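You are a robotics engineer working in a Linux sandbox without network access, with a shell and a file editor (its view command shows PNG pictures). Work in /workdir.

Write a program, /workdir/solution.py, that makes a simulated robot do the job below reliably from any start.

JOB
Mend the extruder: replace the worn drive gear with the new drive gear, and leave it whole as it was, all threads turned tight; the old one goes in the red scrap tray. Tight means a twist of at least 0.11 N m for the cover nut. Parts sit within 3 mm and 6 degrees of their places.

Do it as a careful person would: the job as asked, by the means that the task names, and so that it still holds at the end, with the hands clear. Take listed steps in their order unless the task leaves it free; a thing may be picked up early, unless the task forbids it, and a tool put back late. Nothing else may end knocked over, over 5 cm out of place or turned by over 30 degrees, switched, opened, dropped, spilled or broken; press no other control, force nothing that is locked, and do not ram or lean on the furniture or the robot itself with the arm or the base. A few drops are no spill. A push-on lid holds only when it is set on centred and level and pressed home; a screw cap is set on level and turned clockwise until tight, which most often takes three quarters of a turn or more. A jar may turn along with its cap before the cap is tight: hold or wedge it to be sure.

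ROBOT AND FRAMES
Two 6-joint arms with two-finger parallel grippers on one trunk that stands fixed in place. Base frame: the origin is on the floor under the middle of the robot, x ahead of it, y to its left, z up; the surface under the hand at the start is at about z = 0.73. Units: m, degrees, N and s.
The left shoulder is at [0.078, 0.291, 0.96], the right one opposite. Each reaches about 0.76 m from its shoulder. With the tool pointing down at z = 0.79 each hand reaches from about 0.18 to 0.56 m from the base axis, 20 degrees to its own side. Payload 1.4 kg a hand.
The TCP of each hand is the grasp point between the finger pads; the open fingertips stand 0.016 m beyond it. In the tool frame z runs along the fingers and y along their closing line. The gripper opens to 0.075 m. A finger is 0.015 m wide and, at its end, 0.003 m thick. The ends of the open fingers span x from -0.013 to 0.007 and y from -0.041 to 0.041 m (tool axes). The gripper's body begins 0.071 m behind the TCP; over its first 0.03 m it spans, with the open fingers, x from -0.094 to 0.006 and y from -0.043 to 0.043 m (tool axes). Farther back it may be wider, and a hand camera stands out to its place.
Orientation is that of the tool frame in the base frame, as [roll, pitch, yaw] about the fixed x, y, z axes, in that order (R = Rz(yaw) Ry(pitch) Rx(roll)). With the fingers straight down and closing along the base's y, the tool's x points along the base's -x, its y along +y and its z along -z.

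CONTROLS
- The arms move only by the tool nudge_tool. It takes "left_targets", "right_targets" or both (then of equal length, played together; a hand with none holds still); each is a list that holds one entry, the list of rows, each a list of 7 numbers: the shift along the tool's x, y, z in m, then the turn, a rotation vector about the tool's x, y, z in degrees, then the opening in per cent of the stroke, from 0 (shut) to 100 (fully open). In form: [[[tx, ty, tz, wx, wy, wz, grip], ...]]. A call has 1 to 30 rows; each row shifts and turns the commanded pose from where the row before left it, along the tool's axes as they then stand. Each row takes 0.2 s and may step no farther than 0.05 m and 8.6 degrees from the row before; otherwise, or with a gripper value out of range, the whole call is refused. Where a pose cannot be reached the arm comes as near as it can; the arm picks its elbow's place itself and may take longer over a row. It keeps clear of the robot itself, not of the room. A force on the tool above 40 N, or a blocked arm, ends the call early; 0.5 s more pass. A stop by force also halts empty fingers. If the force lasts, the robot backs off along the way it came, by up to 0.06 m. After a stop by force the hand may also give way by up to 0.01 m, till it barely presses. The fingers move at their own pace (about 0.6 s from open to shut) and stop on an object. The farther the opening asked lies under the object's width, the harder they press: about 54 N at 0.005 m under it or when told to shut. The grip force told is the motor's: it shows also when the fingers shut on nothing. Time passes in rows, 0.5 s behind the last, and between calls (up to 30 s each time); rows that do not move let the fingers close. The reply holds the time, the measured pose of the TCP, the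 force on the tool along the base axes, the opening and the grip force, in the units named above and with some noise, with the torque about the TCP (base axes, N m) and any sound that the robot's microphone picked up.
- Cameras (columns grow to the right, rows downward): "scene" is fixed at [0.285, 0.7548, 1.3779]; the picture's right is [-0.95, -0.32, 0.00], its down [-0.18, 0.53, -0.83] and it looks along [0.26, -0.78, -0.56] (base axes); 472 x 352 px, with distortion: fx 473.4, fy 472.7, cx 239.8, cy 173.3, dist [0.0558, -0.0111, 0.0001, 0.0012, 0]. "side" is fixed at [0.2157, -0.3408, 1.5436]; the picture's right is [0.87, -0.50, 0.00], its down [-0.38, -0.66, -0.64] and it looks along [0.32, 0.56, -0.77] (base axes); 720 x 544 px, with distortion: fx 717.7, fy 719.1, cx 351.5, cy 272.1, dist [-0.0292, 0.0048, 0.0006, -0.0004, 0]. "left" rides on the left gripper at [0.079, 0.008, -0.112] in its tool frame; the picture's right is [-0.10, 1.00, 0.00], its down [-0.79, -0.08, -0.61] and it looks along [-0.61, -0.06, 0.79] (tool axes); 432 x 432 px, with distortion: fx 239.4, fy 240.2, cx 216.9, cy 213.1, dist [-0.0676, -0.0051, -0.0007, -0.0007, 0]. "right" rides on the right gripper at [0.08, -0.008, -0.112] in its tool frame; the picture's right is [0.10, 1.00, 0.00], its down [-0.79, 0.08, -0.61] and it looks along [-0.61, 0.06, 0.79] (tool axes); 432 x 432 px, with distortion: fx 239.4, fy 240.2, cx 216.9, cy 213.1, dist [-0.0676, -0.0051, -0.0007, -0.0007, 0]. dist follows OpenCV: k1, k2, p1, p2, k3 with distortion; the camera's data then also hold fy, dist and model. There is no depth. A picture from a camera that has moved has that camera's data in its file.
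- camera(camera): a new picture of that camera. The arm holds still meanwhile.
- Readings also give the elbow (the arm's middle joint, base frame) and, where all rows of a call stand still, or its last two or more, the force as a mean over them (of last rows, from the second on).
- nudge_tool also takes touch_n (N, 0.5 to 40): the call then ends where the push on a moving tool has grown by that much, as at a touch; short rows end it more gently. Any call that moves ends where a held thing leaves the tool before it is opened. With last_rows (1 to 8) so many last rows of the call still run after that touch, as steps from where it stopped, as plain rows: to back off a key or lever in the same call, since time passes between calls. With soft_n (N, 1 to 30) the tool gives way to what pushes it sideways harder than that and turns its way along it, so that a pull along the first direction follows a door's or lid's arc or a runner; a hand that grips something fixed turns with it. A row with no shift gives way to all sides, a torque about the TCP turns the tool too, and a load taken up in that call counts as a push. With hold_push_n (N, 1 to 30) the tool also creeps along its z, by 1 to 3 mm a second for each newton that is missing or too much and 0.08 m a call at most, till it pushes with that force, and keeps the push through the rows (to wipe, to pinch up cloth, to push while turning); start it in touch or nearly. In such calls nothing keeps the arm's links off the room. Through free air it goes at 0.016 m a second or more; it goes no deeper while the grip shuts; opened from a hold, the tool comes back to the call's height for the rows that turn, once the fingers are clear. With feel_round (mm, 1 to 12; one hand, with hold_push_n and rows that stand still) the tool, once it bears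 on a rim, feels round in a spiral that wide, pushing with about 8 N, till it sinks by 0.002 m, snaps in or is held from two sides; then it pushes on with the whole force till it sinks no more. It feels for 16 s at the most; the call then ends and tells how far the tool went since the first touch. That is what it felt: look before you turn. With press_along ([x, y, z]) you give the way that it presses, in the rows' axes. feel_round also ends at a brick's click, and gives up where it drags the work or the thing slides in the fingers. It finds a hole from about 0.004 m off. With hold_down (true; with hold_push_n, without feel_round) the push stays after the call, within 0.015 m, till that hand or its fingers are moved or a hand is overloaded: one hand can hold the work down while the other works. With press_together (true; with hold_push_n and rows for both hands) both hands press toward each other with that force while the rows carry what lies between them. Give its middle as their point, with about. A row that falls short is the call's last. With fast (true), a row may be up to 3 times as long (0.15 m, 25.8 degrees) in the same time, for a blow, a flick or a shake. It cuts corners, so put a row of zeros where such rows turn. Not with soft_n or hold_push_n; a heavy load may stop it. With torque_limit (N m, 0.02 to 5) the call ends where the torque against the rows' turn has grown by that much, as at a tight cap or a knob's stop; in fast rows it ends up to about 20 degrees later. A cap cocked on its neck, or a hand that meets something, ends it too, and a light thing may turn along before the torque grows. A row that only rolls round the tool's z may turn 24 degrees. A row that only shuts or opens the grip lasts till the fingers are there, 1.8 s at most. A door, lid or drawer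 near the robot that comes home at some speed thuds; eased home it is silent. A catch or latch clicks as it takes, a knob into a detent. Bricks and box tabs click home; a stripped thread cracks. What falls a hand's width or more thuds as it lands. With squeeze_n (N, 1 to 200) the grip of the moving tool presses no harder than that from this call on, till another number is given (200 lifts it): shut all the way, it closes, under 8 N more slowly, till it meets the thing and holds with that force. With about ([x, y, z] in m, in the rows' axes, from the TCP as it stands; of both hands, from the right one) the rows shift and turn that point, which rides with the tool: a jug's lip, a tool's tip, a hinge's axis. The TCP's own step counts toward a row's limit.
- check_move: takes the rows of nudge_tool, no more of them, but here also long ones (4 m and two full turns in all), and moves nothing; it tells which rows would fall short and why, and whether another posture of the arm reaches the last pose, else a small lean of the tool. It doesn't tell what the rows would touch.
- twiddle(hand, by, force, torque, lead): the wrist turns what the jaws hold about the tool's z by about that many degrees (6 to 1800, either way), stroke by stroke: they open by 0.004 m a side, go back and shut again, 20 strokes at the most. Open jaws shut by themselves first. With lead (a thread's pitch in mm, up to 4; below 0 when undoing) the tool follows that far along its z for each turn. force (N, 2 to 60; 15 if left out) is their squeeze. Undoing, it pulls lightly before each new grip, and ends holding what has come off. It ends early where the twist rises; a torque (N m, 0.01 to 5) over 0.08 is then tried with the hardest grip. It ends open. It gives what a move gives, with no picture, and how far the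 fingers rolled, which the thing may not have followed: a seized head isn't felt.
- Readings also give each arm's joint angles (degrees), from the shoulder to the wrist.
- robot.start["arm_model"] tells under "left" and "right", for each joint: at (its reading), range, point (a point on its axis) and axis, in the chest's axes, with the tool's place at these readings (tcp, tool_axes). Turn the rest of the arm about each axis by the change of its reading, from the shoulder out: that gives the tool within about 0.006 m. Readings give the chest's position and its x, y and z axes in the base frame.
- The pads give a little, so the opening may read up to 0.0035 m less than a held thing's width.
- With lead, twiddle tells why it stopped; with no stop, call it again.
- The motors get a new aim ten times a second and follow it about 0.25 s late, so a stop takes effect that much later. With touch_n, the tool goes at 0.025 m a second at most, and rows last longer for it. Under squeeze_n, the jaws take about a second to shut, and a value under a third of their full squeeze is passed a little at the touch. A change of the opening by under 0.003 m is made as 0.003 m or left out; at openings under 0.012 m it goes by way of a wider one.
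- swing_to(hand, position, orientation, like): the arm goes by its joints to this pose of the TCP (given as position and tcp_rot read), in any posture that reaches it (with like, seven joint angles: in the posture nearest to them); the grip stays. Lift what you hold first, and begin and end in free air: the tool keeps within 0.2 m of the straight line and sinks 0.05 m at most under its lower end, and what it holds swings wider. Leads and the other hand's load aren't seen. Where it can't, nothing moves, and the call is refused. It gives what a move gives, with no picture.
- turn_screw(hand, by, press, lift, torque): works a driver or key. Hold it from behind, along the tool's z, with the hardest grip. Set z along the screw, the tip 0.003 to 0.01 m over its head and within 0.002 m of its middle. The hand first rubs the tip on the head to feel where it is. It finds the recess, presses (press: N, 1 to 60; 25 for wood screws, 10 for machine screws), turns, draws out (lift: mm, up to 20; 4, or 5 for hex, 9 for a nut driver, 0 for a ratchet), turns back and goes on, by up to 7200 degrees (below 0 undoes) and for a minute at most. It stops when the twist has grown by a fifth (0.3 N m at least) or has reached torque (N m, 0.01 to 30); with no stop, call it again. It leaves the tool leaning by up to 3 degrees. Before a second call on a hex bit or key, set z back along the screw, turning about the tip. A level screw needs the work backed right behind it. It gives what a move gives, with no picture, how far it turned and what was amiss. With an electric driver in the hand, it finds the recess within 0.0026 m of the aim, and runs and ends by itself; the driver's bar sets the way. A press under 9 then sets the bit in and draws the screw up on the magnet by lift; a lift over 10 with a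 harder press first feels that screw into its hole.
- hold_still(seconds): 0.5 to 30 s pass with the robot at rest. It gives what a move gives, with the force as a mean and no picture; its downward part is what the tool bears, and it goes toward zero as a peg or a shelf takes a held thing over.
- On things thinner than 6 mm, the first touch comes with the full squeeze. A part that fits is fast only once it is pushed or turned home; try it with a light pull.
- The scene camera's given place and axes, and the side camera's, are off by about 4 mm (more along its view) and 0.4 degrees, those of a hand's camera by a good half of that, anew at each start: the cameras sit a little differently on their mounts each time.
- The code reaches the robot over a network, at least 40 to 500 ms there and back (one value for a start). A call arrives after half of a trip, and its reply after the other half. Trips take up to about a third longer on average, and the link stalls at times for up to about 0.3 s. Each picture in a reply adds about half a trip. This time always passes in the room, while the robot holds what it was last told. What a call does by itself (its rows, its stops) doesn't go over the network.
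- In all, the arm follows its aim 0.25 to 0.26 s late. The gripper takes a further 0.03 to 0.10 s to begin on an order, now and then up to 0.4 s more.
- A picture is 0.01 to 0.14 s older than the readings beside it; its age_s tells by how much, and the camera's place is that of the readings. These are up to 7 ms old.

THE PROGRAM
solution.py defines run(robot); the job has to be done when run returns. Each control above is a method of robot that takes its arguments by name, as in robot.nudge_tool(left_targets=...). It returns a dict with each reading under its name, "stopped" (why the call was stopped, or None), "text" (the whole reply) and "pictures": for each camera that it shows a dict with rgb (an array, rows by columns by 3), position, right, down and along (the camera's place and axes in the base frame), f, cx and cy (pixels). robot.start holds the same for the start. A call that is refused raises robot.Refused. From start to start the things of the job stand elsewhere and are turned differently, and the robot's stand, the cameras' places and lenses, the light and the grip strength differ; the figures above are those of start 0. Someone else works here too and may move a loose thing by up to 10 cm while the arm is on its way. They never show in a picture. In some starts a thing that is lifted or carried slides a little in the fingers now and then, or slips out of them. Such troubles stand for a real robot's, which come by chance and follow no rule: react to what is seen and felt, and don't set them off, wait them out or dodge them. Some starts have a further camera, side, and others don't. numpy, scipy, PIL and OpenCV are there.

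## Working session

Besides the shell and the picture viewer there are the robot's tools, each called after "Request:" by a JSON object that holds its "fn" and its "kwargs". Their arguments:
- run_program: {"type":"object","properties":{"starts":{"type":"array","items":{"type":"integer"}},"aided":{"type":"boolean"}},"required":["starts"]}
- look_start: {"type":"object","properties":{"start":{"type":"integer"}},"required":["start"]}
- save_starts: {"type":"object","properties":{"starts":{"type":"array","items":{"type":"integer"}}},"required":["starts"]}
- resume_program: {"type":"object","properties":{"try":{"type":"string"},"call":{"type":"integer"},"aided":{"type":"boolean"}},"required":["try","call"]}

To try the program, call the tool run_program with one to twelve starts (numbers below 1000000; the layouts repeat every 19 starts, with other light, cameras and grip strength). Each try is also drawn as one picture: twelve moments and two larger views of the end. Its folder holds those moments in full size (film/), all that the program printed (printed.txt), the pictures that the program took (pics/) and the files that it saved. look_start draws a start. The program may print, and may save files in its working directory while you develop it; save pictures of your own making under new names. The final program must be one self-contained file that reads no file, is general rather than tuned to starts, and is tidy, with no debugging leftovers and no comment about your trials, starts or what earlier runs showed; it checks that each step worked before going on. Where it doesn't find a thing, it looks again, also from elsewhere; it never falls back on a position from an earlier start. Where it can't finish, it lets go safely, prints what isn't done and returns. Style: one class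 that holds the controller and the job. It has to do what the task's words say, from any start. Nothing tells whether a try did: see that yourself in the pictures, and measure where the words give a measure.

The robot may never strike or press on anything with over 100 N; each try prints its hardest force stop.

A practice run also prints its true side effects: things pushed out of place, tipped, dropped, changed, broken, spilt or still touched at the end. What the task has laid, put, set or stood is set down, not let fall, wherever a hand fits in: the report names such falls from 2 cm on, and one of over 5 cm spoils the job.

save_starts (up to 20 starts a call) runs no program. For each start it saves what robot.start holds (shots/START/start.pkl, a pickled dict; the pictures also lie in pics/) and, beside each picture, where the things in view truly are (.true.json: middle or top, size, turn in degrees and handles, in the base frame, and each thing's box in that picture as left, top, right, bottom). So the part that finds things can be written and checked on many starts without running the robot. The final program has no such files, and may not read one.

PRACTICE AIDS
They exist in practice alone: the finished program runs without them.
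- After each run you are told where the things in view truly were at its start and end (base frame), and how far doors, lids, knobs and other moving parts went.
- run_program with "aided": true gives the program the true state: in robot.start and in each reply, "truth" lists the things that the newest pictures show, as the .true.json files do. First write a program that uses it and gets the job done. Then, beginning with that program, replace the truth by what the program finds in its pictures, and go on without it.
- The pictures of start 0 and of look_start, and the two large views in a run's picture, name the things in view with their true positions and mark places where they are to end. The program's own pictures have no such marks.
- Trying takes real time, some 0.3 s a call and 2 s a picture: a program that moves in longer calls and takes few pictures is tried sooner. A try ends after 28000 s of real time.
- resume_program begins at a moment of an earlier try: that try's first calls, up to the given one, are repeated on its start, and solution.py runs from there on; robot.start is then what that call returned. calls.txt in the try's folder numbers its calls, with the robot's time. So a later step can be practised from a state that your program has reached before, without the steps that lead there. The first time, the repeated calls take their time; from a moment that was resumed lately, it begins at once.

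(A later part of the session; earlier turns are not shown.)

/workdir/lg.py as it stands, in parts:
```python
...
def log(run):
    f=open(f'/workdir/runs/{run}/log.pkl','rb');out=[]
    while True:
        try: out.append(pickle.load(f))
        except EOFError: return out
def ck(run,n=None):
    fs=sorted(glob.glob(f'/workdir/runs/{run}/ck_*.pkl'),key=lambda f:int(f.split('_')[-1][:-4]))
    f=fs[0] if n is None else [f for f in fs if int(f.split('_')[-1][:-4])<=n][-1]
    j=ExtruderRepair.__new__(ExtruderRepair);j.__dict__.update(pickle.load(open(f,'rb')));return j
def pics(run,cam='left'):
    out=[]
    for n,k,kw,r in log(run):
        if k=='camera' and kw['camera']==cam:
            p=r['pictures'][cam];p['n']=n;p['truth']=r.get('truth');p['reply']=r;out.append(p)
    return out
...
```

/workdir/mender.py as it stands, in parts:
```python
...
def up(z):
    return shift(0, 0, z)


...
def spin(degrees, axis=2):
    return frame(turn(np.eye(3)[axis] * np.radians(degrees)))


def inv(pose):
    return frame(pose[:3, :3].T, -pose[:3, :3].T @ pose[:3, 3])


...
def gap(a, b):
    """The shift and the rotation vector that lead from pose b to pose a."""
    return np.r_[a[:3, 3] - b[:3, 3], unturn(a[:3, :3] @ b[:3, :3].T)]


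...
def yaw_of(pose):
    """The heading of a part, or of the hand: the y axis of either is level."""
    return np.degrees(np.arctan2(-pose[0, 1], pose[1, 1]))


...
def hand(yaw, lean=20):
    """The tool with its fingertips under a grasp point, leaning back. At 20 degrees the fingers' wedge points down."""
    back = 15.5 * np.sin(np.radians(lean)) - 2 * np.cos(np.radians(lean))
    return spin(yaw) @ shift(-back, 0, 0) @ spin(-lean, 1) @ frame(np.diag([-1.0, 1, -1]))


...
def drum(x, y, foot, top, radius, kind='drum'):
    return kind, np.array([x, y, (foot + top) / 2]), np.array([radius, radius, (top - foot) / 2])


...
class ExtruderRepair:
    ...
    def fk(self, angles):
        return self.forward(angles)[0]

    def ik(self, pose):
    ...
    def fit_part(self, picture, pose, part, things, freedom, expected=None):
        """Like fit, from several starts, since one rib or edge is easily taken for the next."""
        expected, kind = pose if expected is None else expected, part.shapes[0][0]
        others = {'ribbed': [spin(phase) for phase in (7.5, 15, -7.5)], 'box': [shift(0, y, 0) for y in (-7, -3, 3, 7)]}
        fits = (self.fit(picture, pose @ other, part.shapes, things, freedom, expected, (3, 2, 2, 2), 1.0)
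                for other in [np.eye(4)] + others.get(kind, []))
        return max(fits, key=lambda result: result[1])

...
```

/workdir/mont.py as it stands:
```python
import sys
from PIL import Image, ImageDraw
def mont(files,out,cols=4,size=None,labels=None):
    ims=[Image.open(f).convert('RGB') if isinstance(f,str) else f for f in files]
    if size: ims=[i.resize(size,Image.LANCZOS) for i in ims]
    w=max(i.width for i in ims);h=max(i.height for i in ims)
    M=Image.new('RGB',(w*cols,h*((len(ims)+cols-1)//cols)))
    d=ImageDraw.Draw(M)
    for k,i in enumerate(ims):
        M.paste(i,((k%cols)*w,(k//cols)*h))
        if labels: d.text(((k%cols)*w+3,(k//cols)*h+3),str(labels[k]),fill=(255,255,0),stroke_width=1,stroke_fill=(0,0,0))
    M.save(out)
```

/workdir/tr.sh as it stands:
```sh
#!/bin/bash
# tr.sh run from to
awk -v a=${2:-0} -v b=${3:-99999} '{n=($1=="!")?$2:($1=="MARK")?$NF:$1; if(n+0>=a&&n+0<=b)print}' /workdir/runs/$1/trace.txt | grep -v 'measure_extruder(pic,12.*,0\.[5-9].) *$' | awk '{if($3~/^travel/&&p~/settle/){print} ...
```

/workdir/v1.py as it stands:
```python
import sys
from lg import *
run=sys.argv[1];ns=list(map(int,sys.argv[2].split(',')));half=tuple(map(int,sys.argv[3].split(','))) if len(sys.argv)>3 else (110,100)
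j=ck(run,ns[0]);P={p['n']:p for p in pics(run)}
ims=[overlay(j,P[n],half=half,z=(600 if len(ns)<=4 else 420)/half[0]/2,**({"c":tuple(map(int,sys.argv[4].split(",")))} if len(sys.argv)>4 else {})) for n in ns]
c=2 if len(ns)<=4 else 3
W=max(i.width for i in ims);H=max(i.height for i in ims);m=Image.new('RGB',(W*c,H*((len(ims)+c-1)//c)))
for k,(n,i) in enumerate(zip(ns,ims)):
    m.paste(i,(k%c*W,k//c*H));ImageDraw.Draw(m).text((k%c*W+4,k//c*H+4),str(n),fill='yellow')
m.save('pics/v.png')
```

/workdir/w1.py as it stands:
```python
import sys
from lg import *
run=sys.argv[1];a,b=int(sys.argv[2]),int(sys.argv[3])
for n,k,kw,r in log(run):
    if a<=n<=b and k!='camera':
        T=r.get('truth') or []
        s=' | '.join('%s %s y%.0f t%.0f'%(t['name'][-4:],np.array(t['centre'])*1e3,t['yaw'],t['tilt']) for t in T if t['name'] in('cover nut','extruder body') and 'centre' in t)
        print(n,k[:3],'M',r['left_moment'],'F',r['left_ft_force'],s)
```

```bash
cd /workdir; python3 - <<'E'
from lg import *
for n,k,kw,r in log('034_start31'):
    if n in (266,278,280,283):
        print(n,k);print(np.array(kw['left_targets'][0]).round(4)*[1e3,1e3,1e3,1,1,1,1]);print({a:b for a,b in kw.items() if a!='left_targets'});print(r['text'][:900]);
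        print([(t['name'],t.get('centre'),t.get('yaw'),t.get('tilt')) for t in r.get('truth',[])])
E
python3 v1.py 034_start31 267,279,281,284 150,150
```

```text
266 nudge_tool
[[ 3.3  -0.2   4.   -0.47  0.49  0.02 21.33]
 [-2.    2.3  -2.    2.45 -0.49  6.77 21.33]
 [ 1.6  -0.9   2.1   1.8   0.31  6.53 21.33]
 [-1.7   2.6  -2.1   2.35 -0.59  6.81 21.33]
 [ 1.3  -1.1   2.3   1.91  0.39  6.51 21.33]
 [-1.4   2.8  -2.1   2.23 -0.66  6.86 21.33]
 [ 1.   -1.2   2.4   2.04  0.44  6.48 21.33]
 [-1.    2.8  -2.2   2.1  -0.7   6.92 21.33]
 [ 0.7  -1.2   2.6   2.18  0.45  6.45 21.33]
 [-0.7   2.8  -2.3   1.96 -0.69  6.96 21.33]
 [ 0.4  -1.2   2.7   2.31  0.44  6.44 21.33]]
{}
clock: 684.3
left_position: [0.5231, 0.0405, 0.8376]
left_tcp_rot: [176.0, 18.0, 101.2]
left_ft_force: [-3.4, 1.2, 0.0]
left_moment: [-0.03, -0.02, 0.03]
left_width: 0.0211
left_gripper_force: 33.0
left_joint angles: [29.3, 58.6, 0.0, 49.0, 57.4, 79.2, -47.4]
left_elbow: [0.274, 0.1799, 1.0968]
right_position: [0.2713, -0.3608, 0.9605]
right_tcp_rot: [180.0, -0.1, 179.8]
right_ft_force: [-0.4, -0.3, -0.3]
right_moment: [-0.01, 0.03, 0.0]
right_width: 0.0751
right_gripper_force: 0.0
right_joint angles: [-13.4, -1.8, 0.0, 110.8, 71.1, 90.0, -13.2]
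right_elbow: [0.071, -0.3032, 1.224]
left joints allow a turn about the tool's z of: [70.0, -170.0]
chest position: [-0.0001, -0.0001, 0.9599]
chest axes: [[1.0, 0.0, 0.0], [0.0, 1.0, 0.0], [0.0, 0.0, 1.0]]
[('new drive gear', [0.525, 0.08, 0.791], -107.0, 0), ('extruder cover', [0.525, 0.08, 0.804], -90.0, 0), ('cover nut', [0.526, 0.115, 0.815], -43.0, 0), ('cover nut', [0.522, 0.044, 0.822], -61.0, 178), ('feed wheel', [0.472, -0.008, 0.745], 1.0, 0), ('worn drive gear', [0.587, -0.11, 0.751], -42.0, 0), ('red scrap tray', None, -90.0, None), ('extruder body', [0.525, 0.08, 0.78], -91.0, 0), ('printer repair board', [0.535, 0.08, 0.741], -90.0, 0), ('scrap tray', [0.575, -0.12, 0.75], -90.0, 0), ('extruder leaflet', [0.815, 0.092, 0.863], -101.0, 0), ('yellow bench cloth', [0.606, -0.383, 0.749], None, None)]
278 nudge_tool
[[ 4.   -2.8   5.   -0.67  0.8  -0.15 21.33]
 [-2.8   3.   -3.5   0.58 -0.56  0.18 21.33]
 [ 4.8  -3.2   4.8  -0.91  0.81 -0.24 21.33]
 [-4.3   3.   -4.4   0.84 -0.74  0.22 21.33]
 [ 3.5  -2.5   3.6  -0.69  0.61 -0.18 21.33]
 [-2.7   2.   -2.8   0.54 -0.48  0.14 21.33]
 [ 2.   -1.4   2.   -0.39  0.34 -0.1  21.33]
 [-1.2   0.8  -1.2   0.23 -0.2   0.06 21.33]
 [ 0.4  -0.2   0.4  -0.07  0.07 -0.02 21.33]]
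{}
clock: 712.5
left_position: [0.5196, 0.0363, 0.8387]
left_tcp_rot: [177.8, 17.2, 171.7]
left_ft_force: [1.1, -0.9, 0.9]
left_moment: [-0.02, 0.02, 0.0]
left_width: 0.0211
left_gripper_force: 32.2
left_joint angles: [30.8, 62.5, 0.0, 41.4, 61.0, 98.6, 21.7]
left_elbow: [0.278, 0.17, 1.0822]
right_position: [0.2713, -0.3608, 0.9605]
right_tcp_rot: [180.0, -0.1, 179.8]
right_ft_force: [0.2, 0.3, 0.7]
right_moment: [-0.02, -0.04, 0.02]
right_width: 0.0751
right_gripper_force: 0.0
right_joint angles: [-13.4, -1.8, 0.0, 110.8, 71.1, 90.0, -13.2]
right_elbow: [0.071, -0.3032, 1.224]
left joints allow a turn about the tool's z of: [140.0, -90.0]
chest position: [-0.0001, -0.0001, 0.9599]
chest axes: [[1.0, 0.0, 0.0], [0.0, 1.0, 0.0], [0.0, 0.0, 1.0]]
[('new drive gear', [0.525, 0.08, 0.791], -107.0, 0), ('extruder cover', [0.525, 0.08, 0.804], -90.0, 0), ('cover nut', [0.526, 0.115, 0.815], -43.0, 0), ('cover nut', [0.524, 0.047, 0.822], 9.0, 174), ('feed wheel', [0.472, -0.008, 0.745], 1.0, 0), ('worn drive gear', [0.587, -0.11, 0.751], -42.0, 0), ('red scrap tray', None, -90.0, None), ('extruder body', [0.525, 0.08, 0.78], -91.0, 0), ('printer repair board', [0.535, 0.08, 0.741], -90.0, 0), ('scrap tray', [0.575, -0.12, 0.75], -90.0, 0), ('extruder leaflet', [0.815, 0.092, 0.863], -101.0, 0), ('yellow bench cloth', [0.606, -0.383, 0.749], None, None)]
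280 nudge_tool
[[ 2.8  -0.6   4.3  -0.46  0.47 -0.09 21.33]
 [-2.2   2.2  -2.1   2.11 -0.6   6.87 21.33]
 [ 1.8  -0.9   2.1   1.4   0.19  6.64 21.33]
 [-1.8   2.5  -2.1   2.01 -0.7   6.91 21.33]
 [ 1.4  -1.2   2.2   1.52  0.27  6.62 21.33]
 [-1.4   2.7  -2.2   1.87 -0.78  6.95 21.33]
 [ 1.   -1.3   2.3   1.66  0.32  6.6  21.33]
 [-1.    2.8  -2.2   1.74 -0.81  6.99 21.33]
 [ 0.7  -1.4   2.5   1.79  0.34  6.58 21.33]
 [-0.6   2.9  -2.4   1.6  -0.81  7.02 21.33]
 [ 0.3  -1.4   2.6   1.93  0.31  6.56 21.33]]
{}
clock: 715.7
left_position: [0.5531, 0.039, 0.8568]
left_tcp_rot: [168.4, 17.9, 100.1]
left_ft_force: [4.0, -0.8, 1.1]
left_moment: [0.0, 0.05, 0.07]
left_width: 0.0214
left_gripper_force: 33.8
left_joint angles: [29.4, 60.1, 0.0, 42.9, 56.7, 84.0, -47.6]
left_elbow: [0.2771, 0.1779, 1.0909]
right_position: [0.2713, -0.3608, 0.9605]
right_tcp_rot: [180.0, -0.1, 179.8]
right_ft_force: [-0.6, 0.0, 0.0]
right_moment: [-0.05, 0.0, 0.03]
right_width: 0.0751
right_gripper_force: 0.1
right_joint angles: [-13.4, -1.8, 0.0, 110.8, 71.1, 90.0, -13.2]
right_elbow: [0.071, -0.3032, 1.224]
left joints allow a turn about the tool's z of: [70.0, -170.0]
chest position: [-0.0001, -0.0001, 0.9599]
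chest axes: [[1.0, 0.0, 0.0], [0.0, 1.0, 0.0], [0.0, 0.0, 1.0]]
[('new drive gear', [0.504, 0.074, 0.791], 81.0, 1), ('extruder cover', [0.529, 0.061, 0.819], -64.0, 91), ('cover nut', [0.506, 0.109, 0.816], -35.0, 1), ('cover nut', [0.557, 0.048, 0.842], -55.0, 168), ('feed wheel', [0.452, -0.007, 0.745], 0.0, 0), ('worn drive gear', [0.561, -0.119, 0.751], -47.0, 0), ('red scrap tray', None, -93.0, None), ('extruder body', [0.505, 0.074, 0.781], -94.0, 1), ('printer repair board', [0.515, 0.073, 0.741], -92.0, 0), ('scrap tray', [0.552, -0.128, 0.75], -93.0, 0), ('extruder leaflet', [0.815, 0.092, 0.863], -101.0, 0), ('yellow bench cloth', [0.606, -0.383, 0.749], None, None)]
283 nudge_tool
[[-15.6   29.8  -18.9   -7.    -3.21   0.38  21.33]
 [ -0.8    5.9   -7.7   -0.58  -1.2    0.56  21.33]
 [ -0.2   -5.3    4.3    0.58   1.2   -0.56  21.33]
 [ -0.8    5.9   -7.6   -0.58  -1.2    0.56  21.33]
 [  0.3   -5.6    5.9    0.58   1.2   -0.56  21.33]
 [ -0.3    5.1   -5.4   -0.53  -1.1    0.51  21.33]
 [  0.3   -4.2    4.4    0.44   0.9   -0.42  21.33]
 [ -0.2    3.3   -3.5   -0.34  -0.7    0.33  21.33]
 [  0.2   -2.4    2.5    0.24   0.5   -0.24  21.33]
 [ -0.1    1.4   -1.5   -0.14  -0.3    0.14  21.33]
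 [  0.    -0.5    0.5    0.04   0.1   -0.04  21.33]]
{}
clock: 719.3
left_position: [0.5541, 0.0379, 0.8665]
left_tcp_rot: [168.3, 18.0, 99.9]
left_ft_force: [-1.6, 1.0, -0.9]
left_moment: [0.01, -0.02, 0.01]
left_width: 0.0212
left_gripper_force: 34.3
left_joint angles: [29.4, 60.5, 0.0, 40.1, 58.8, 84.0, -47.6]
left_elbow: [0.2771, 0.177, 1.09]
right_position: [0.2713, -0.3608, 0.9605]
right_tcp_rot: [180.0, -0.1, 179.8]
right_ft_force: [-0.8, 0.9, -0.3]
right_moment: [0.0, -0.02, 0.01]
right_width: 0.0751
right_gripper_force: 0.1
right_joint angles: [-13.4, -1.8, 0.0, 110.8, 71.1, 90.0, -13.2]
right_elbow: [0.071, -0.3032, 1.224]
left joints allow a turn about the tool's z of: [70.0, -40.0]
chest position: [-0.0001, -0.0001, 0.9599]
chest axes: [[1.0, 0.0, 0.0], [0.0, 1.0, 0.0], [0.0, 0.0, 1.0]]
[('new drive gear', [0.505, 0.074, 0.791], 81.0, 0), ('extruder cover', [0.507, -0.048, 0.743], 178.0, 0), ('cover nut', [0.507, 0.109, 0.815], -35.0, 0), ('cover nut', [0.554, 0.045, 0.85], -56.0, 168), ('feed wheel', [0.452, -0.007, 0.745], 0.0, 0), ('worn drive gear', [0.561, -0.12, 0.751], -46.0, 0), ('red scrap tray', None, -93.0, None), ('extruder body', [0.505, 0.074, 0.78], -93.0, 0), ('printer repair board', [0.515, 0.073, 0.741], -92.0, 0), ('scrap tray', [0.552, -0.128, 0.75], -93.0, 0), ('extruder leaflet', [0.815, 0.092, 0.863], -101.0, 0), ('yellow bench cloth', [0.606, -0.383, 0.749], None, None)]
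```

View /workdir/pics/v.png

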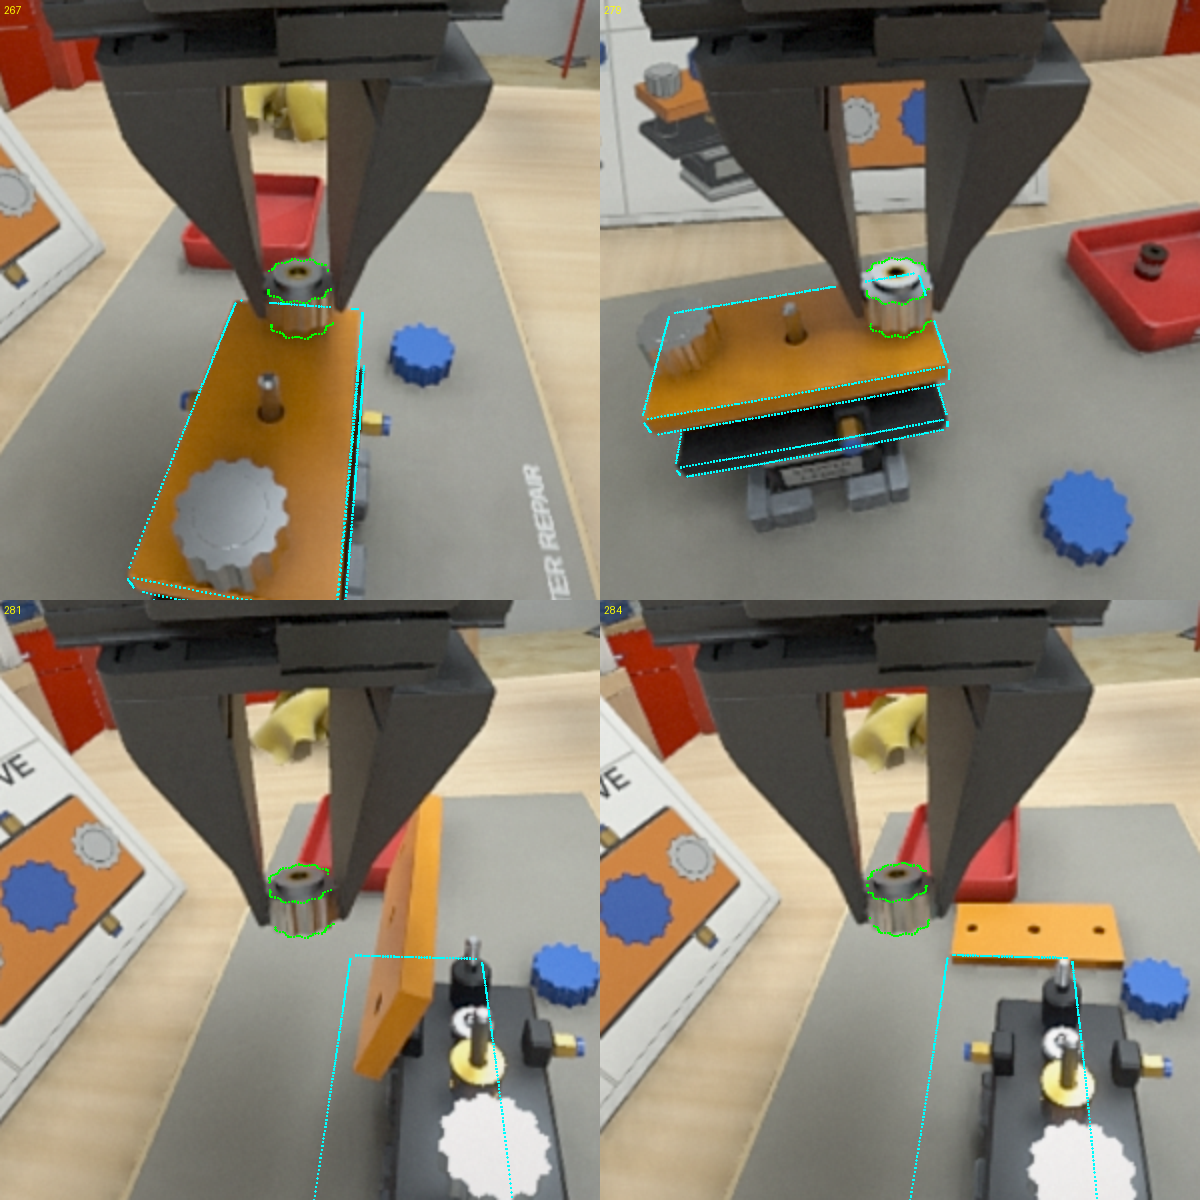

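```bash
cd /workdir; W=230 ./tr.sh 034_start31 80 103 | sed -f F.sed | head -70; python3 w1.py 034_start31 80 102 | cut -c1-200
```

```text
 80 237 stroke(cover nut 2,-95,35,5.50) -> True <-2.4 -38.9 32.6 y35 t20> w21.4 g32 
 81 242 stroke(cover nut 2,-95,35,5.50) -> True <-1.0 -37.1 35.9 y35 t20> w21.2 g27 
 82 246 stroke(cover nut 2,-95,35,5.50) -> True <-2.3 -38.6 32.8 y35 t20> w21.4 g27 
 83 250 stroke(cover nut 2,-95,35,5.50) -> True <-1.4 -37.9 32.7 y35 t20> w21.6 g32 
 84 254 stroke(cover nut 2,-95,30.10,5.50) -> True <-1.8 -37.1 33.1 y30 t20> w21.4 g27 
 85 258 find(cover nut 2)
 85 258 inspect(cover nut 2,[514.6 39.8 813.4])
 86 262 travel(<-3.0 -33.3 56.0 y-30 t20>,41,False) -> <-3.8 -32.2 54.2 y-30 t20> w41.6 g0 
 87 262 measure_loose(pic,cover nut 2,26,3,0.55) -> True [521.4 57. 818.4]<6.9 -17.9 6.0 y-0 t0> q0.86 TRUE [533. 62. 815.] y-34 t180 
 87 262 inspect(cover nut 2,[514.6 39.8 813.4]) -> True 
 87 262 take_off(cover nut 2)
 87 262 fetch(cover nut 2)
 87 262 pick_up(cover nut 2,[521.4 57. 831.4],None,(20,26,32,38))
 88 268 travel(<5.1 -15.0 54.0 y-58 t20>,41) -> <5.3 -15.0 55.3 y-58 t20> w41.6 g0 
 89 268 measure_loose(pic,cover nut 2,24,3) -> False [521.4 57. 818.4]<6.9 -17.9 6.0 y-0 t0> q0.39 TRUE [533. 62. 815.] y-34 t180 
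 89 268 find(cover nut 2)
 89 268 inspect(cover nut 2,[521.4 57. 813.4])
 90 271 travel(<3.9 -16.3 56.0 y-28 t20>,41,False) -> <2.8 -15.6 55.6 y-28 t20> w41.6 g0 
 91 271 measure_loose(pic,cover nut 2,26,3,0.55) -> True [521. 56. 818.3]<6.5 -18.9 5.9 y0 t0> q0.84 TRUE [533. 62. 815.] y-34 t180 
 91 271 inspect(cover nut 2,[521.4 57. 813.4]) -> True 
 91 271 take_off(cover nut 2)
 91 271 fetch(cover nut 2)
 91 271 pick_up(cover nut 2,[521. 56. 831.3],None,(20,26,32,38))
 92 277 travel(<4.0 -16.5 53.9 y-43 t20>,41) -> <4.5 -16.2 54.2 y-43 t20> w41.6 g0 
 93 277 measure_loose(pic,cover nut 2,24,3) -> True [521.9 56.6 817.7]<7.4 -18.3 5.3 y0 t0> q0.81 TRUE [533. 62. 815.] y-34 t180 
 94 280 settle(<4.9 -15.9 25.3 y-43 t20>) -> True <5.3 -16.7 25.6 y-43 t20> w41.6 g0 
 95 280 measure_loose(pic,cover nut 2,8,3) -> True [520.8 56.5 817.9]<6.3 -18.4 5.5 y-0 t0> q0.72 TRUE [533. 62. 815.] y-34 t180 
 96 282 close_on(cover nut 2,<6.3 -18.4 5.5 y-0 t0>) -> <2.9 -20.2 25.9 y-44 t21> w21.2 g33 
 97 282 measure_loose(pic,cover nut 2,6,3) -> True [518.9 53.5 819.1]<4.4 -21.4 6.7 y-0 t0> q0.67 TRUE [531. 57. 816.] y-29 t179 
 97 282 park(cover nut 2)
 98 289 travel(<-161.5 -13.1 -38.8 y-39 t20>) -> <-162.0 -13.0 -39.4 y-40 t20> w21.2 g32  part<-160.6 -14.1 -58.6 y4 t0> held[ 5. 0.4 18.6] q0.67
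 99 289 follow_load(pic,cover nut 2) -> held[ 4.9 -0.1 18.7] raw[ 2.6 0.3 21.7] q0.52
 99 289 set_down(<-161.3 -12.7 -50.7 y-39 t20>)
 100 292 glide(<-161.3 -12.7 -51.7 y-39 t20>,3) -> <-162.3 -12.3 -51.5 y-40 t20> w21.2 g32  part<-161.1 -13.8 -70.8 y-6 t0> held[ 4.9 -0.1 18.7] q0.52
 101 295 glide(<-161.3 -12.7 -55.7 y-39 t20>,4) -> <-161.1 -13.3 -54.5 y-39 t21> w21.2 g33  part<-159.8 -14.8 -73.8 y-6 t0> held[ 4.9 -0.1 18.7] q0.52
 102 297 glide(<-161.3 -12.7 -59.7 y-39 t20>,4) -> <-159.5 -13.8 -54.8 y-39 t21> w21.2 g32  part<-158.2 -15.4 -74.1 y-6 t0> held[ 4.9 -0.1 18.7] q0.52
 102 297 let_go(loose)
MARK take_off cover call 103
 103 299 take_off(cover)
 103 299 lift_off(cover)
 103 299 reach_seat(cover)
80 nud M [-0.13, -0.05, -0.03] F [-5.1, 4.0, -0.6]  nut [370. 140. 737.] y-19 t0 |  nut [526.  45. 819.] y159 t0 | body [525.  80. 781.] y-89 t0
81 nud M [0.06, 0.14, 0.0] F [4.5, -4.1, 3.5]  nut [370. 140. 737.] y-19 t0 |  nut [526.  45. 819.] y-71 t0 | body [525.  80. 780.] y-89 t0
82 nud M [-0.1, -0.02, -0.06] F [-2.5, 2.2, -0.1]  nut [370. 140. 737.] y-19 t0 |  nut [526.  45. 820.] y58 t0 | body [525.  80. 781.] y-89 t0
83 nud M [-0.06, -0.08, 0.04] F [4.1, -2.0, 0.6]  nut [370. 140. 737.] y-19 t0 |  nut [526.  45. 820.] y-172 t0 | body [525.  80. 781.] y-89 t0
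84 nud M [-0.06, -0.08, -0.04] F [-3.8, 3.7, -1.1]  nut [370. 140. 737.] y-19 t0 |  nut [527.  47. 823.] y-46 t1 | body [525.  80. 780.] y-89 t0
85 nud M [0.01, 0.0, -0.06] F [1.5, 1.0, 0.6]  nut [370. 140. 737.] y-19 t0 |  nut [527.  52. 821.] y26 t87 | body [525.  79. 781.] y-90 t0
86 nud M [0.01, 0.02, 0.01] F [3.8, -2.4, 0.3]  nut [370. 140. 737.] y-19 t0 |  nut [533.  62. 815.] y-34 t180 | body [525.  80. 780.] y-90 t0
88 nud M [-0.01, 0.0, 0.0] F [-1.4, 0.0, -0.3]  nut [370. 140. 737.] y-19 t0 |  nut [533.  62. 815.] y-34 t180 | body [525.  80. 780.] y-90 t0
90 nud M [-0.03, 0.03, 0.03] F [0.5, -0.1, 0.8]  nut [370. 140. 737.] y-19 t0 |  nut [533.  62. 815.] y-34 t180 | body [525.  80. 780.] y-90 t0
92 nud M [-0.01, -0.03, 0.0] F [-1.6, 1.2, 0.8]  nut [370. 140. 737.] y-19 t0 |  nut [533.  62. 815.] y-34 t180 | body [525.  80. 780.] y-90 t0
94 nud M [0.02, 0.02, -0.01] F [0.3, -1.0, 0.3]  nut [370. 140. 737.] y-19 t0 |  nut [533.  62. 815.] y-34 t180 | body [525.  80. 780.] y-90 t0
96 nud M [-0.08, 0.04, -0.03] F [0.6, -0.5, 0.8]  nut [370. 140. 737.] y-19 t0 |  nut [531.  57. 816.] y-29 t179 | body [525.  80. 780.] y-90 t0
98 nud M [0.03, 0.01, 0.01] F [1.0, 0.6, -0.3]  nut [370. 140. 737.] y-19 t0 |  nut [368.  65. 752.] y-24 t178 | body [525.  80. 780.] y-90 t0
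100 nud M [0.0, -0.02, 0.0] F [0.4, 0.7, 0.8]  nut [370. 140. 737.] y-19 t0 |  nut [368.  66. 740.] y-24 t178 | body [525.  80. 780.] y-90 t0
101 nud M [-0.04, -0.02, 0.02] F [-1.7, 1.1, 1.2]  nut [370. 140. 737.] y-19 t0 |  nut [369.  65. 737.] y-24 t178 | body [525.  80. 780.] y-90 t0
102 nud M [0.0, -0.02, 0.01] F [-1.1, 0.0, 1.0]  nut [370. 140. 737.] y-19 t0 |  nut [371.  64. 737.] y-24 t179 | body [525.  80. 780.] y-90 t0
```

```bash
cd /workdir; python3 v2.py 034_start31:87,034_start31:91,034_start31:95,034_start31:255,034_start31:257,034_start31:261 30,28; cat v2.py; cat w2.py
```

```text
"v2.py run:n,run:n ... : overlays with raw fits"
import sys
from lg import *
ims=[];half=tuple(map(int,sys.argv[2].split(','))) if len(sys.argv)>2 else (70,60)
items=[x.split(':') for x in sys.argv[1].split(',')];c=2 if len(items)<=4 else 3;cache={}
for run,n in items:
    n=int(n);j=ck(run,n)
    if run not in cache: cache[run]={p['n']:p for p in pics(run)}
    p=cache[run][n];F=p.get('fits',[]);raw=sorted([f for f in F if f[0]=='raw'],key=lambda f:-f[3])[:1]
    it=[(f[1],f[2],'lime') for f in F if f[0] in('load','loose')]+[(f[1],f[2],'red') for f in raw]
    im=draw(j,p,it,half=half,z=1200/c/half[0]/2) if it else Image.fromarray(p['rgb']).rotate(180)
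    ImageDraw.Draw(im).text((4,4),f'{run}:{n} raw q '+' '.join('%.2f'%f[3] for f in raw),fill='yellow');ims.append(im)
W=max(i.width for i in ims);H=max(i.height for i in ims);m=Image.new('RGB',(W*c,H*((len(ims)+c-1)//c)))
for k,i in enumerate(ims): m.paste(i,(k%c*W,k//c*H))
m.save('pics/v.png')
import sys,re,glob
from lg import *
for d in sorted(glob.glob('runs/03*_start*')):
    run=d.split('/')[-1]
    f=d+'/trace.txt'
    import os
    if not os.path.exists(f): f=d+'/printed.txt'
    L=open(f).read().split('\n')
    R={n:r for n,k,kw,r in log(run)}
    def nut(n,k):
        for m in range(n,0,-1):
            T=R[m].get('truth') or []
            b=[t for t in T if t['name']=='extruder body']
            c=[t for t in T if t['name']=='cover nut']
            if b and c:
                p=np.array(b[0]['centre'])[:2]+[0,0.035*(1 if k==1 else -1)]
                t=min(c,key=lambda t:np.linalg.norm(np.array(t['centre'])[:2]-p))
                return t
    on=None
    for l in L:
        if l.startswith('MARK'):
            if on: print(run,'nut',on,' '.join(out))
            m=re.match(r'MARK take_off cover nut (\d)',l);on=int(m[1]) if m else None;out=[];cum=0;cmd=0;last=-90
        if not on: continue
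        m=re.match(r'\s*(\d+)\s+\d+\s+stroke\(cover nut \d,([-\d.]+),([-\d.]+)',l)
        if m:
            n=int(m[1]);t=nut(n,on);d=float(m[3])-float(m[2]);cmd+=d
            dd=(t['yaw']-last+60)%360-60;cum+=dd;last=t['yaw']
            if cmd>1950: out.append('%d/%d@%d%s'%(cum,cmd,t['centre'][2]*1e3-800,'!' if dd<d-30 else ''))
        m=re.match(r'\s*(\d+)\s+\d+\s+pull\(.*-> (\w+)',l)
        if m: out.append('<'+m[2]+'>')
```

View /workdir/pics/v.png

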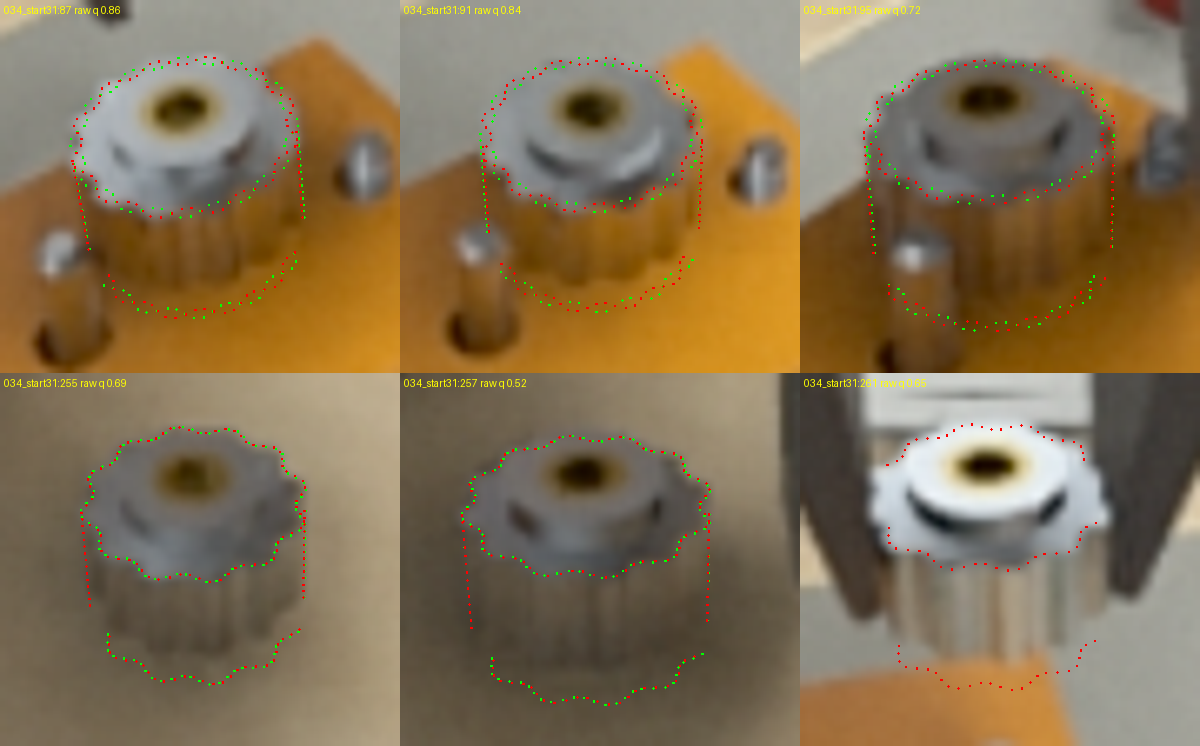

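```bash
cd /workdir; sed -i "s/runs\/03\*_start/runs\/034_start/; s/cmd>1950/cmd>1800/" w2.py; export OMP_NUM_THREADS=1 OPENBLAS_NUM_THREADS=1; python3 w2.py; cat > w8.py <<'E'
"nut geometry"
from lg import *
import harness,collections
R=collections.defaultdict(list)
for run in ['034_start31','034_start3','034_start17','034_start28','034_start19']:
    for p in pics(run):
        for f in p.get('fits',[]):
            if f[0] in('loose','load') and f[2][0][0]=='ribbed' and f[2][0][2][0]<13 and 'eye' in p:
                j=ck(run,p['n']);flip=run=='034_start31' and (86<p['n']<103 or 253<p['n']<280)
                if run=='034_start31' and p['n']>=280: continue
                for foot in (0,2,2.5,3,3.5,4,5):
                    for rad in ((6,6.5,7,7.5,8) if flip else (7,)):
                        if flip and foot<2: continue
                        sh=[drum(0,0,foot,14,11.5,'ribbed')]+([drum(0,0,0,foot,rad)] if flip else [])
                        T=f[1]@(up(14+foot)@spin(180,1) if flip else np.eye(4))
                        part=SimpleNamespace(shapes=sh)
                        T2,q=j.fit_part(p,T,part,p['hand'],(3,3,3,.3,.3,20))
                        R[(f[0],flip,foot,rad)].append(q)
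for k in sorted(R): print(k,len(R[k]),'%.3f'%np.mean(R[k]))
E
time python3 w8.py
```

```text
034_start14 nut 1 1872/1870@20 2042/2040@20 2186/2183@20 2298/2293@21 <True>
034_start14 nut 2 1798/1805@20 1894/1900@20 1988/1995@20 2082/2090@20 2177/2185@20 2242/2249@20 2337/2344@20 <True>
034_start15 nut 1 1815/1815@20 1980/1980@21 2145/2145@21 2189/2189@20 2298/2299@20 <True>
034_start15 nut 2 1889/1890@20 1979/1980@20 2069/2070@20 2159/2160@20 2249/2250@20 2340/2340@20 <True>
034_start17 nut 1 1870/1870@21 2040/2040@22 2184/2183@21 2293/2293@20 <True>
034_start17 nut 2 1868/1870@19 1978/1980@20 2088/2090@20 2198/2200@20 2226/2226@20 2335/2336@20 <True>
034_start19 nut 1 1869/1870@20 2038/2040@21 2182/2183@20 2289/2293@21 <True>
034_start19 nut 2 1957/1950@20 2107/2100@20 2201/2194@21 2311/2304@21 <True>
034_start23 nut 1 1872/1870@20 2041/2040@20 2185/2183@21 2295/2293@20 <True>
034_start23 nut 2 1894/1900@20 1994/2000@20 2094/2100@20 2193/2200@20 2235/2241@20 2340/2341@20 <True>
034_start25 nut 1 1868/1870@20 2037/2040@20 2181/2183@20 2292/2293@21 <True>
034_start25 nut 2 1887/1890@20 1977/1980@20 2067/2070@21 2157/2160@20 2247/2250@21 2338/2340@21 <True>
034_start27 nut 1 1818/1820@20 1958/1960@21 2098/2100@21 2198/2199@20 2307/2309@20 <True>
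034_start27 nut 2 1826/1840@19 1905/1920@20 1982/2000@20 2063/2080@20 2142/2160@20 2222/2240@20 2265/2283@20 2337/2363@20 <True>
034_start28 nut 1 1870/1870@20 2039/2040@20 2183/2183@23 2292/2293@21 <True>
034_start28 nut 2 1951/1950@20 2100/2100@20 2194/2194@24 2290/2304@20 <True>
034_start3 nut 1 1871/1870@20 2041/2040@20 2184/2183@21 2296/2293@20 <True>
034_start3 nut 2 1883/1890@20 1989/1995@20 2093/2100@20 2199/2205@20 2229/2234@20 2335/2339@20 <True>
034_start31 nut 1 1868/1870@20 2037/2040@20 2180/2183@20 2290/2293@20 <True>
034_start31 nut 2 1819/1820@19 1948/1950@20 2078/2080@20 2204/2205@23
034_start32 nut 1 1920/1920@21 2080/2080@21 2189/2189@20 2298/2299@20 <True>
034_start32 nut 2 1831/1840@19 1911/1920@20 1991/2000@20 2070/2080@20 2151/2160@20 2231/2240@20 2274/2283@20 2357/2363@20 <True>
034_start35 nut 1 1920/1920@20 2080/2080@20 2189/2189@21 2297/2299@21 <True>
034_start35 nut 2 1832/1840@19 1912/1920@20 1992/2000@20 2071/2080@20 2151/2160@20 2231/2240@20 2270/2283@20 2354/2363@23 <True>
('load', False, 0, 7) 103 0.638
('load', False, 2, 7) 103 0.682
('load', False, 2.5, 7) 103 0.741
('load', False, 3, 7) 103 0.817
('load', False, 3.5, 7) 103 0.825
('load', False, 4, 7) 103 0.799
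('load', False, 5, 7) 103 0.634
('load', True, 2, 6) 10 0.547
('load', True, 2, 6.5) 10 0.562
('load', True, 2, 7) 10 0.558
('load', True, 2, 7.5) 10 0.606
('load', True, 2, 8) 10 0.620
('load', True, 2.5, 6) 10 0.563
('load', True, 2.5, 6.5) 10 0.612
('load', True, 2.5, 7) 10 0.723
('load', True, 2.5, 7.5) 10 0.694
('load', True, 2.5, 8) 10 0.606
('load', True, 3, 6) 10 0.506
('load', True, 3, 6.5) 10 0.666
('load', True, 3, 7) 10 0.790
('load', True, 3, 7.5) 10 0.759
('load', True, 3, 8) 10 0.562
('load', True, 3.5, 6) 10 0.512
('load', True, 3.5, 6.5) 10 0.662
('load', True, 3.5, 7) 10 0.773
('load', True, 3.5, 7.5) 10 0.715
('load', True, 3.5, 8) 10 0.525
('load', True, 4, 6) 10 0.485
('load', True, 4, 6.5) 10 0.612
('load', True, 4, 7) 10 0.663
('load', True, 4, 7.5) 10 0.648
('load', True, 4, 8) 10 0.536
('load', True, 5, 6) 10 0.366
('load', True, 5, 6.5) 10 0.393
('load', True, 5, 7) 10 0.445
('load', True, 5, 7.5) 10 0.495
('load', True, 5, 8) 10 0.422
('loose', False, 0, 7) 30 0.696
('loose', False, 2, 7) 30 0.697
('loose', False, 2.5, 7) 30 0.743
('loose', False, 3, 7) 30 0.801
('loose', False, 3.5, 7) 30 0.823
('loose', False, 4, 7) 30 0.806
('loose', False, 5, 7) 30 0.712
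('loose', True, 2, 6) 9 0.521
('loose', True, 2, 6.5) 9 0.538
('loose', True, 2, 7) 9 0.548
('loose', True, 2, 7.5) 9 0.533
('loose', True, 2, 8) 9 0.531
('loose', True, 2.5, 6) 9 0.527
('loose', True, 2.5, 6.5) 9 0.577
('loose', True, 2.5, 7) 9 0.635
('loose', True, 2.5, 7.5) 9 0.672
('loose', True, 2.5, 8) 9 0.598
('loose', True, 3, 6) 9 0.521
('loose', True, 3, 6.5) 9 0.585
('loose', True, 3, 7) 9 0.704
('loose', True, 3, 7.5) 9 0.723
('loose', True, 3, 8) 9 0.632
('loose', True, 3.5, 6) 9 0.534
('loose', True, 3.5, 6.5) 9 0.581
('loose', True, 3.5, 7) 9 0.703
('loose', True, 3.5, 7.5) 9 0.728
('loose', True, 3.5, 8) 9 0.604
('loose', True, 4, 6) 9 0.543
('loose', True, 4, 6.5) 9 0.579
('loose', True, 4, 7) 9 0.646
('loose', True, 4, 7.5) 9 0.655
('loose', True, 4, 8) 9 0.550
('loose', True, 5, 6) 9 0.476
('loose', True, 5, 6.5) 9 0.463
('loose', True, 5, 7) 9 0.487
('loose', True, 5, 7.5) 9 0.475
('loose', True, 5, 8) 9 0.399
real	1m8.182s
user	1m7.835s
sys	0m0.258s
```

```bash
cd /workdir; export OMP_NUM_THREADS=1 OPENBLAS_NUM_THREADS=1; cat > w9.py <<'E'
from lg import *
import os
for d in sorted(glob.glob('runs/03[014]_start*')):
    run=d.split('/')[-1];j=ck(run,20);E=j.extruder
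    def el(pose):
        pose=pose@inv(j.fingers);a=j.ik(pose);return np.degrees(a[2]) if np.abs(gap(pose,j.fk(a))).max()<.01 else -1
    print(run,'E',E[:3,3].round(),'y%.0f'%yaw_of(E),'sh',j.arm.points[0].round(),'d %.0f'%np.linalg.norm((E[:3,3]-j.arm.points[0])[:2]),'off',np.degrees(j.offsets).round(1),
      [[int(el(E@up(17.8+z)@hand(-90,lean))) for z in(0,50)] for lean in(20,26,32,38)])
E
python3 w9.py; python3 - <<'E'
from lg import *
for run in ['034_start23','034_start25','034_start31','034_start3','031_start12','030_start4','030_start6']:
    try: L=log(run)
    except Exception as x: continue
    T=[[t for t in r.get('truth') or [] if t['name']=='new drive gear'] for n,k,kw,r in L]
    T=[t[0] for t in T if t]
    print(run,T[0]['tilt'],T[-1]['tilt'],T[-1])
E
```

```text
030_start0 E [531. 128. 806.] y1 sh [ 60. 300. 919.] d 502 off [ 0.1 -1.9  1.6 -2.2 -0.1 -0.5] [[57, 48], [62, 53], [65, 58], [68, 62]]
030_start1 E [525. 175. 806.] y-0 sh [ 60. 300. 919.] d 482 off [ 0.  -1.4  0.8 -0.3 -0.1  4.2] [[65, 57], [67, 60], [69, 62], [71, 64]]
030_start16 E [534.  78. 804.] y1 sh [ 60. 300. 919.] d 524 off [-0.  -1.2  1.2 -2.8 -0.3 -1. ] [[46, 32], [53, 43], [59, 51], [64, 57]]
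030_start2 E [519. 177. 805.] y0 sh [ 60. 300. 919.] d 475 off [ 0.1 -1.2  1.7  0.4 -0.1  3.7] [[69, 62], [71, 64], [73, 67], [75, 68]]
030_start4 E [523.  78. 806.] y0 sh [ 60. 300. 919.] d 514 off [-0.  -0.8  0.5  0.5 -0.1  0.5] [[52, 41], [58, 49], [63, 56], [68, 61]]
030_start6 E [536.  83. 804.] y1 sh [ 60. 300. 919.] d 523 off [ 0.2 -1.4  1.2 -3.   0.4 -2.5] [[47, 35], [54, 45], [60, 52], [65, 58]]
031_start10 E [533. 134. 804.] y1 sh [ 60. 300. 919.] d 501 off [ 0.4 -1.3  0.9 -1.9  2.   0. ] [[57, 48], [62, 54], [65, 58], [68, 62]]
031_start11 E [539. 130. 807.] y1 sh [ 60. 300. 919.] d 508 off [ 0.5 -1.7  0.3 -2.3  1.6  0.8] [[53, 42], [58, 48], [62, 54], [65, 58]]
031_start12 E [514.  77. 807.] y-0 sh [ 60. 300. 919.] d 506 off [-0.3 -1.5  1.   2.5 -1.4  1.1] [[56, 46], [62, 54], [67, 60], [71, 65]]
031_start13 E [531.  74. 803.] y0 sh [ 60. 300. 919.] d 523 off [ 0.2 -1.4  1.3 -2.1  0.4  2.9] [[45, 32], [53, 43], [59, 51], [64, 57]]
031_start14 E [527.  76. 805.] y-0 sh [ 60. 300. 919.] d 518 off [-0.  -0.9  0.5 -0.6 -0.7  1.9] [[49, 37], [56, 46], [61, 53], [66, 59]]
031_start17 E [523.  82. 806.] y1 sh [ 60. 300. 919.] d 512 off [ 0.2 -1.2  1.1  0.4  1.2 -1.4] [[54, 43], [60, 51], [65, 58], [69, 63]]
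031_start18 E [528.  81. 806.] y-0 sh [ 60. 300. 919.] d 517 off [ 0.2 -1.3  0.9 -1.2  1.3  0.1] [[48, 36], [55, 45], [60, 52], [65, 58]]
031_start3 E [531.  79. 805.] y0 sh [ 60. 300. 919.] d 520 off [-0.  -0.8  0.8 -1.6 -0.1  0.7] [[48, 35], [55, 45], [60, 52], [65, 58]]
031_start5 E [520. 186. 805.] y1 sh [ 60. 300. 919.] d 474 off [ 0.1 -1.8  1.6  0.5  1.8  0.8] [[69, 62], [72, 64], [73, 67], [75, 68]]
031_start7 E [520. 131. 807.] y-0 sh [ 60. 300. 919.] d 490 off [ 0.8 -2.4  2.  -0.3  2.7  1.6] [[62, 54], [66, 58], [69, 62], [72, 65]]
031_start8 E [539.  80. 804.] y1 sh [ 60. 300. 919.] d 527 off [ 0.3 -1.   0.8 -3.5  0.8  0.3] [[43, 27], [51, 40], [57, 48], [62, 54]]
031_start9 E [508.  87. 804.] y1 sh [ 60. 300. 919.] d 496 off [-0.2 -1.6  1.8  3.3  0.5 -2.2] [[62, 54], [68, 60], [73, 66], [77, 71]]
034_start14 E [527.  75. 805.] y-0 sh [ 60. 300. 919.] d 518 off [-0.1 -0.8  0.4 -0.6 -1.1  1.4] [[48, 36], [55, 46], [61, 53], [65, 58]]
034_start15 E [529.  75. 804.] y-0 sh [ 60. 300. 919.] d 520 off [-0.1 -1.5  1.5 -1.7 -1.1  0.3] [[48, 36], [55, 46], [61, 53], [65, 58]]
034_start17 E [525.  82. 806.] y0 sh [ 60. 300. 919.] d 513 off [ 0.3 -1.3  1.2  0.2  1.4 -1.6] [[53, 42], [59, 50], [64, 57], [69, 62]]
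034_start19 E [533. 129. 805.] y0 sh [ 60. 300. 919.] d 503 off [ 0.3 -1.2  1.3 -2.7  0.8 -0.4] [[57, 47], [61, 53], [65, 57], [68, 61]]
034_start23 E [524.  78. 805.] y1 sh [ 60. 300. 919.] d 515 off [-0.  -1.3  1.1  0.3 -0.4  1.2] [[52, 41], [59, 50], [65, 57], [69, 63]]
034_start25 E [534.  86. 804.] y4 sh [ 60. 300. 919.] d 520 off [ 0.8 -1.   1.2 -2.9  2.5  0.7] [[51, 40], [58, 49], [64, 56], [69, 62]]
034_start27 E [542.  77. 807.] y1 sh [ 60. 300. 919.] d 531 off [ 0.1 -1.4  0.3 -3.2  0.5  0. ] [[37, -1], [47, 34], [53, 44], [59, 51]]
034_start28 E [510.  84. 803.] y1 sh [ 60. 300. 919.] d 499 off [-0.2 -0.9  1.5  3.   0.1 -2.5] [[62, 53], [67, 60], [72, 65], [76, 70]]
034_start3 E [528.  81. 803.] y0 sh [ 60. 300. 919.] d 517 off [ 0.  -0.8  1.4 -1.8  0.2  1.1] [[51, 40], [57, 49], [62, 55], [67, 61]]
034_start31 E [514.  75. 805.] y0 sh [ 60. 300. 919.] d 507 off [-0.1 -1.   1.   2.3 -1.3  1.8] [[56, 47], [62, 54], [68, 60], [72, 66]]
034_start32 E [533.  75. 804.] y1 sh [ 60. 300. 919.] d 524 off [ 0.3 -1.2  1.  -1.9  0.6  3.5] [[46, 33], [54, 44], [60, 51], [65, 58]]
034_start35 E [534.  78. 805.] y1 sh [ 60. 300. 919.] d 524 off [ 0.1 -1.4  1.3 -2.8 -0.1 -1.1] [[46, 32], [53, 43], [59, 51], [64, 57]]
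034_start23 90 0 {'name': 'new drive gear', 'centre': [0.525, 0.08, 0.791], 'size': [0.015, 0.015, 0.016], 'yaw': 157.0, 'tilt': 0, 'foot_top_z': [0.783, 0.799]}
034_start25 90 0 {'name': 'new drive gear', 'centre': [0.525, 0.08, 0.791], 'size': [0.015, 0.015, 0.016], 'yaw': 7.0, 'tilt': 0, 'foot_top_z': [0.783, 0.799]}
034_start31 90 0 {'name': 'new drive gear', 'centre': [0.505, 0.074, 0.791], 'size': [0.015, 0.015, 0.016], 'yaw': 81.0, 'tilt': 0, 'foot_top_z': [0.783, 0.799]}
034_start3 0 0 {'name': 'new drive gear', 'centre': [0.525, 0.08, 0.791], 'size': [0.015, 0.015, 0.016], 'yaw': 70.0, 'tilt': 0, 'foot_top_z': [0.783, 0.799]}
031_start12 90 0 {'name': 'new drive gear', 'centre': [0.525, 0.08, 0.791], 'size': [0.015, 0.015, 0.016], 'yaw': 90.0, 'tilt': 0, 'foot_top_z': [0.783, 0.799]}
030_start4 90 0 {'name': 'new drive gear', 'centre': [0.525, 0.081, 0.791], 'size': [0.015, 0.015, 0.016], 'yaw': 154.0, 'tilt': 0, 'foot_top_z': [0.783, 0.799]}
030_start6 90 81 {'name': 'new drive gear', 'centre': [0.42, 0.088, 0.77], 'size': [0.015, 0.015, 0.016], 'yaw': 78.0, 'tilt': 81, 'foot_top_z': [0.759, 0.781]}
```

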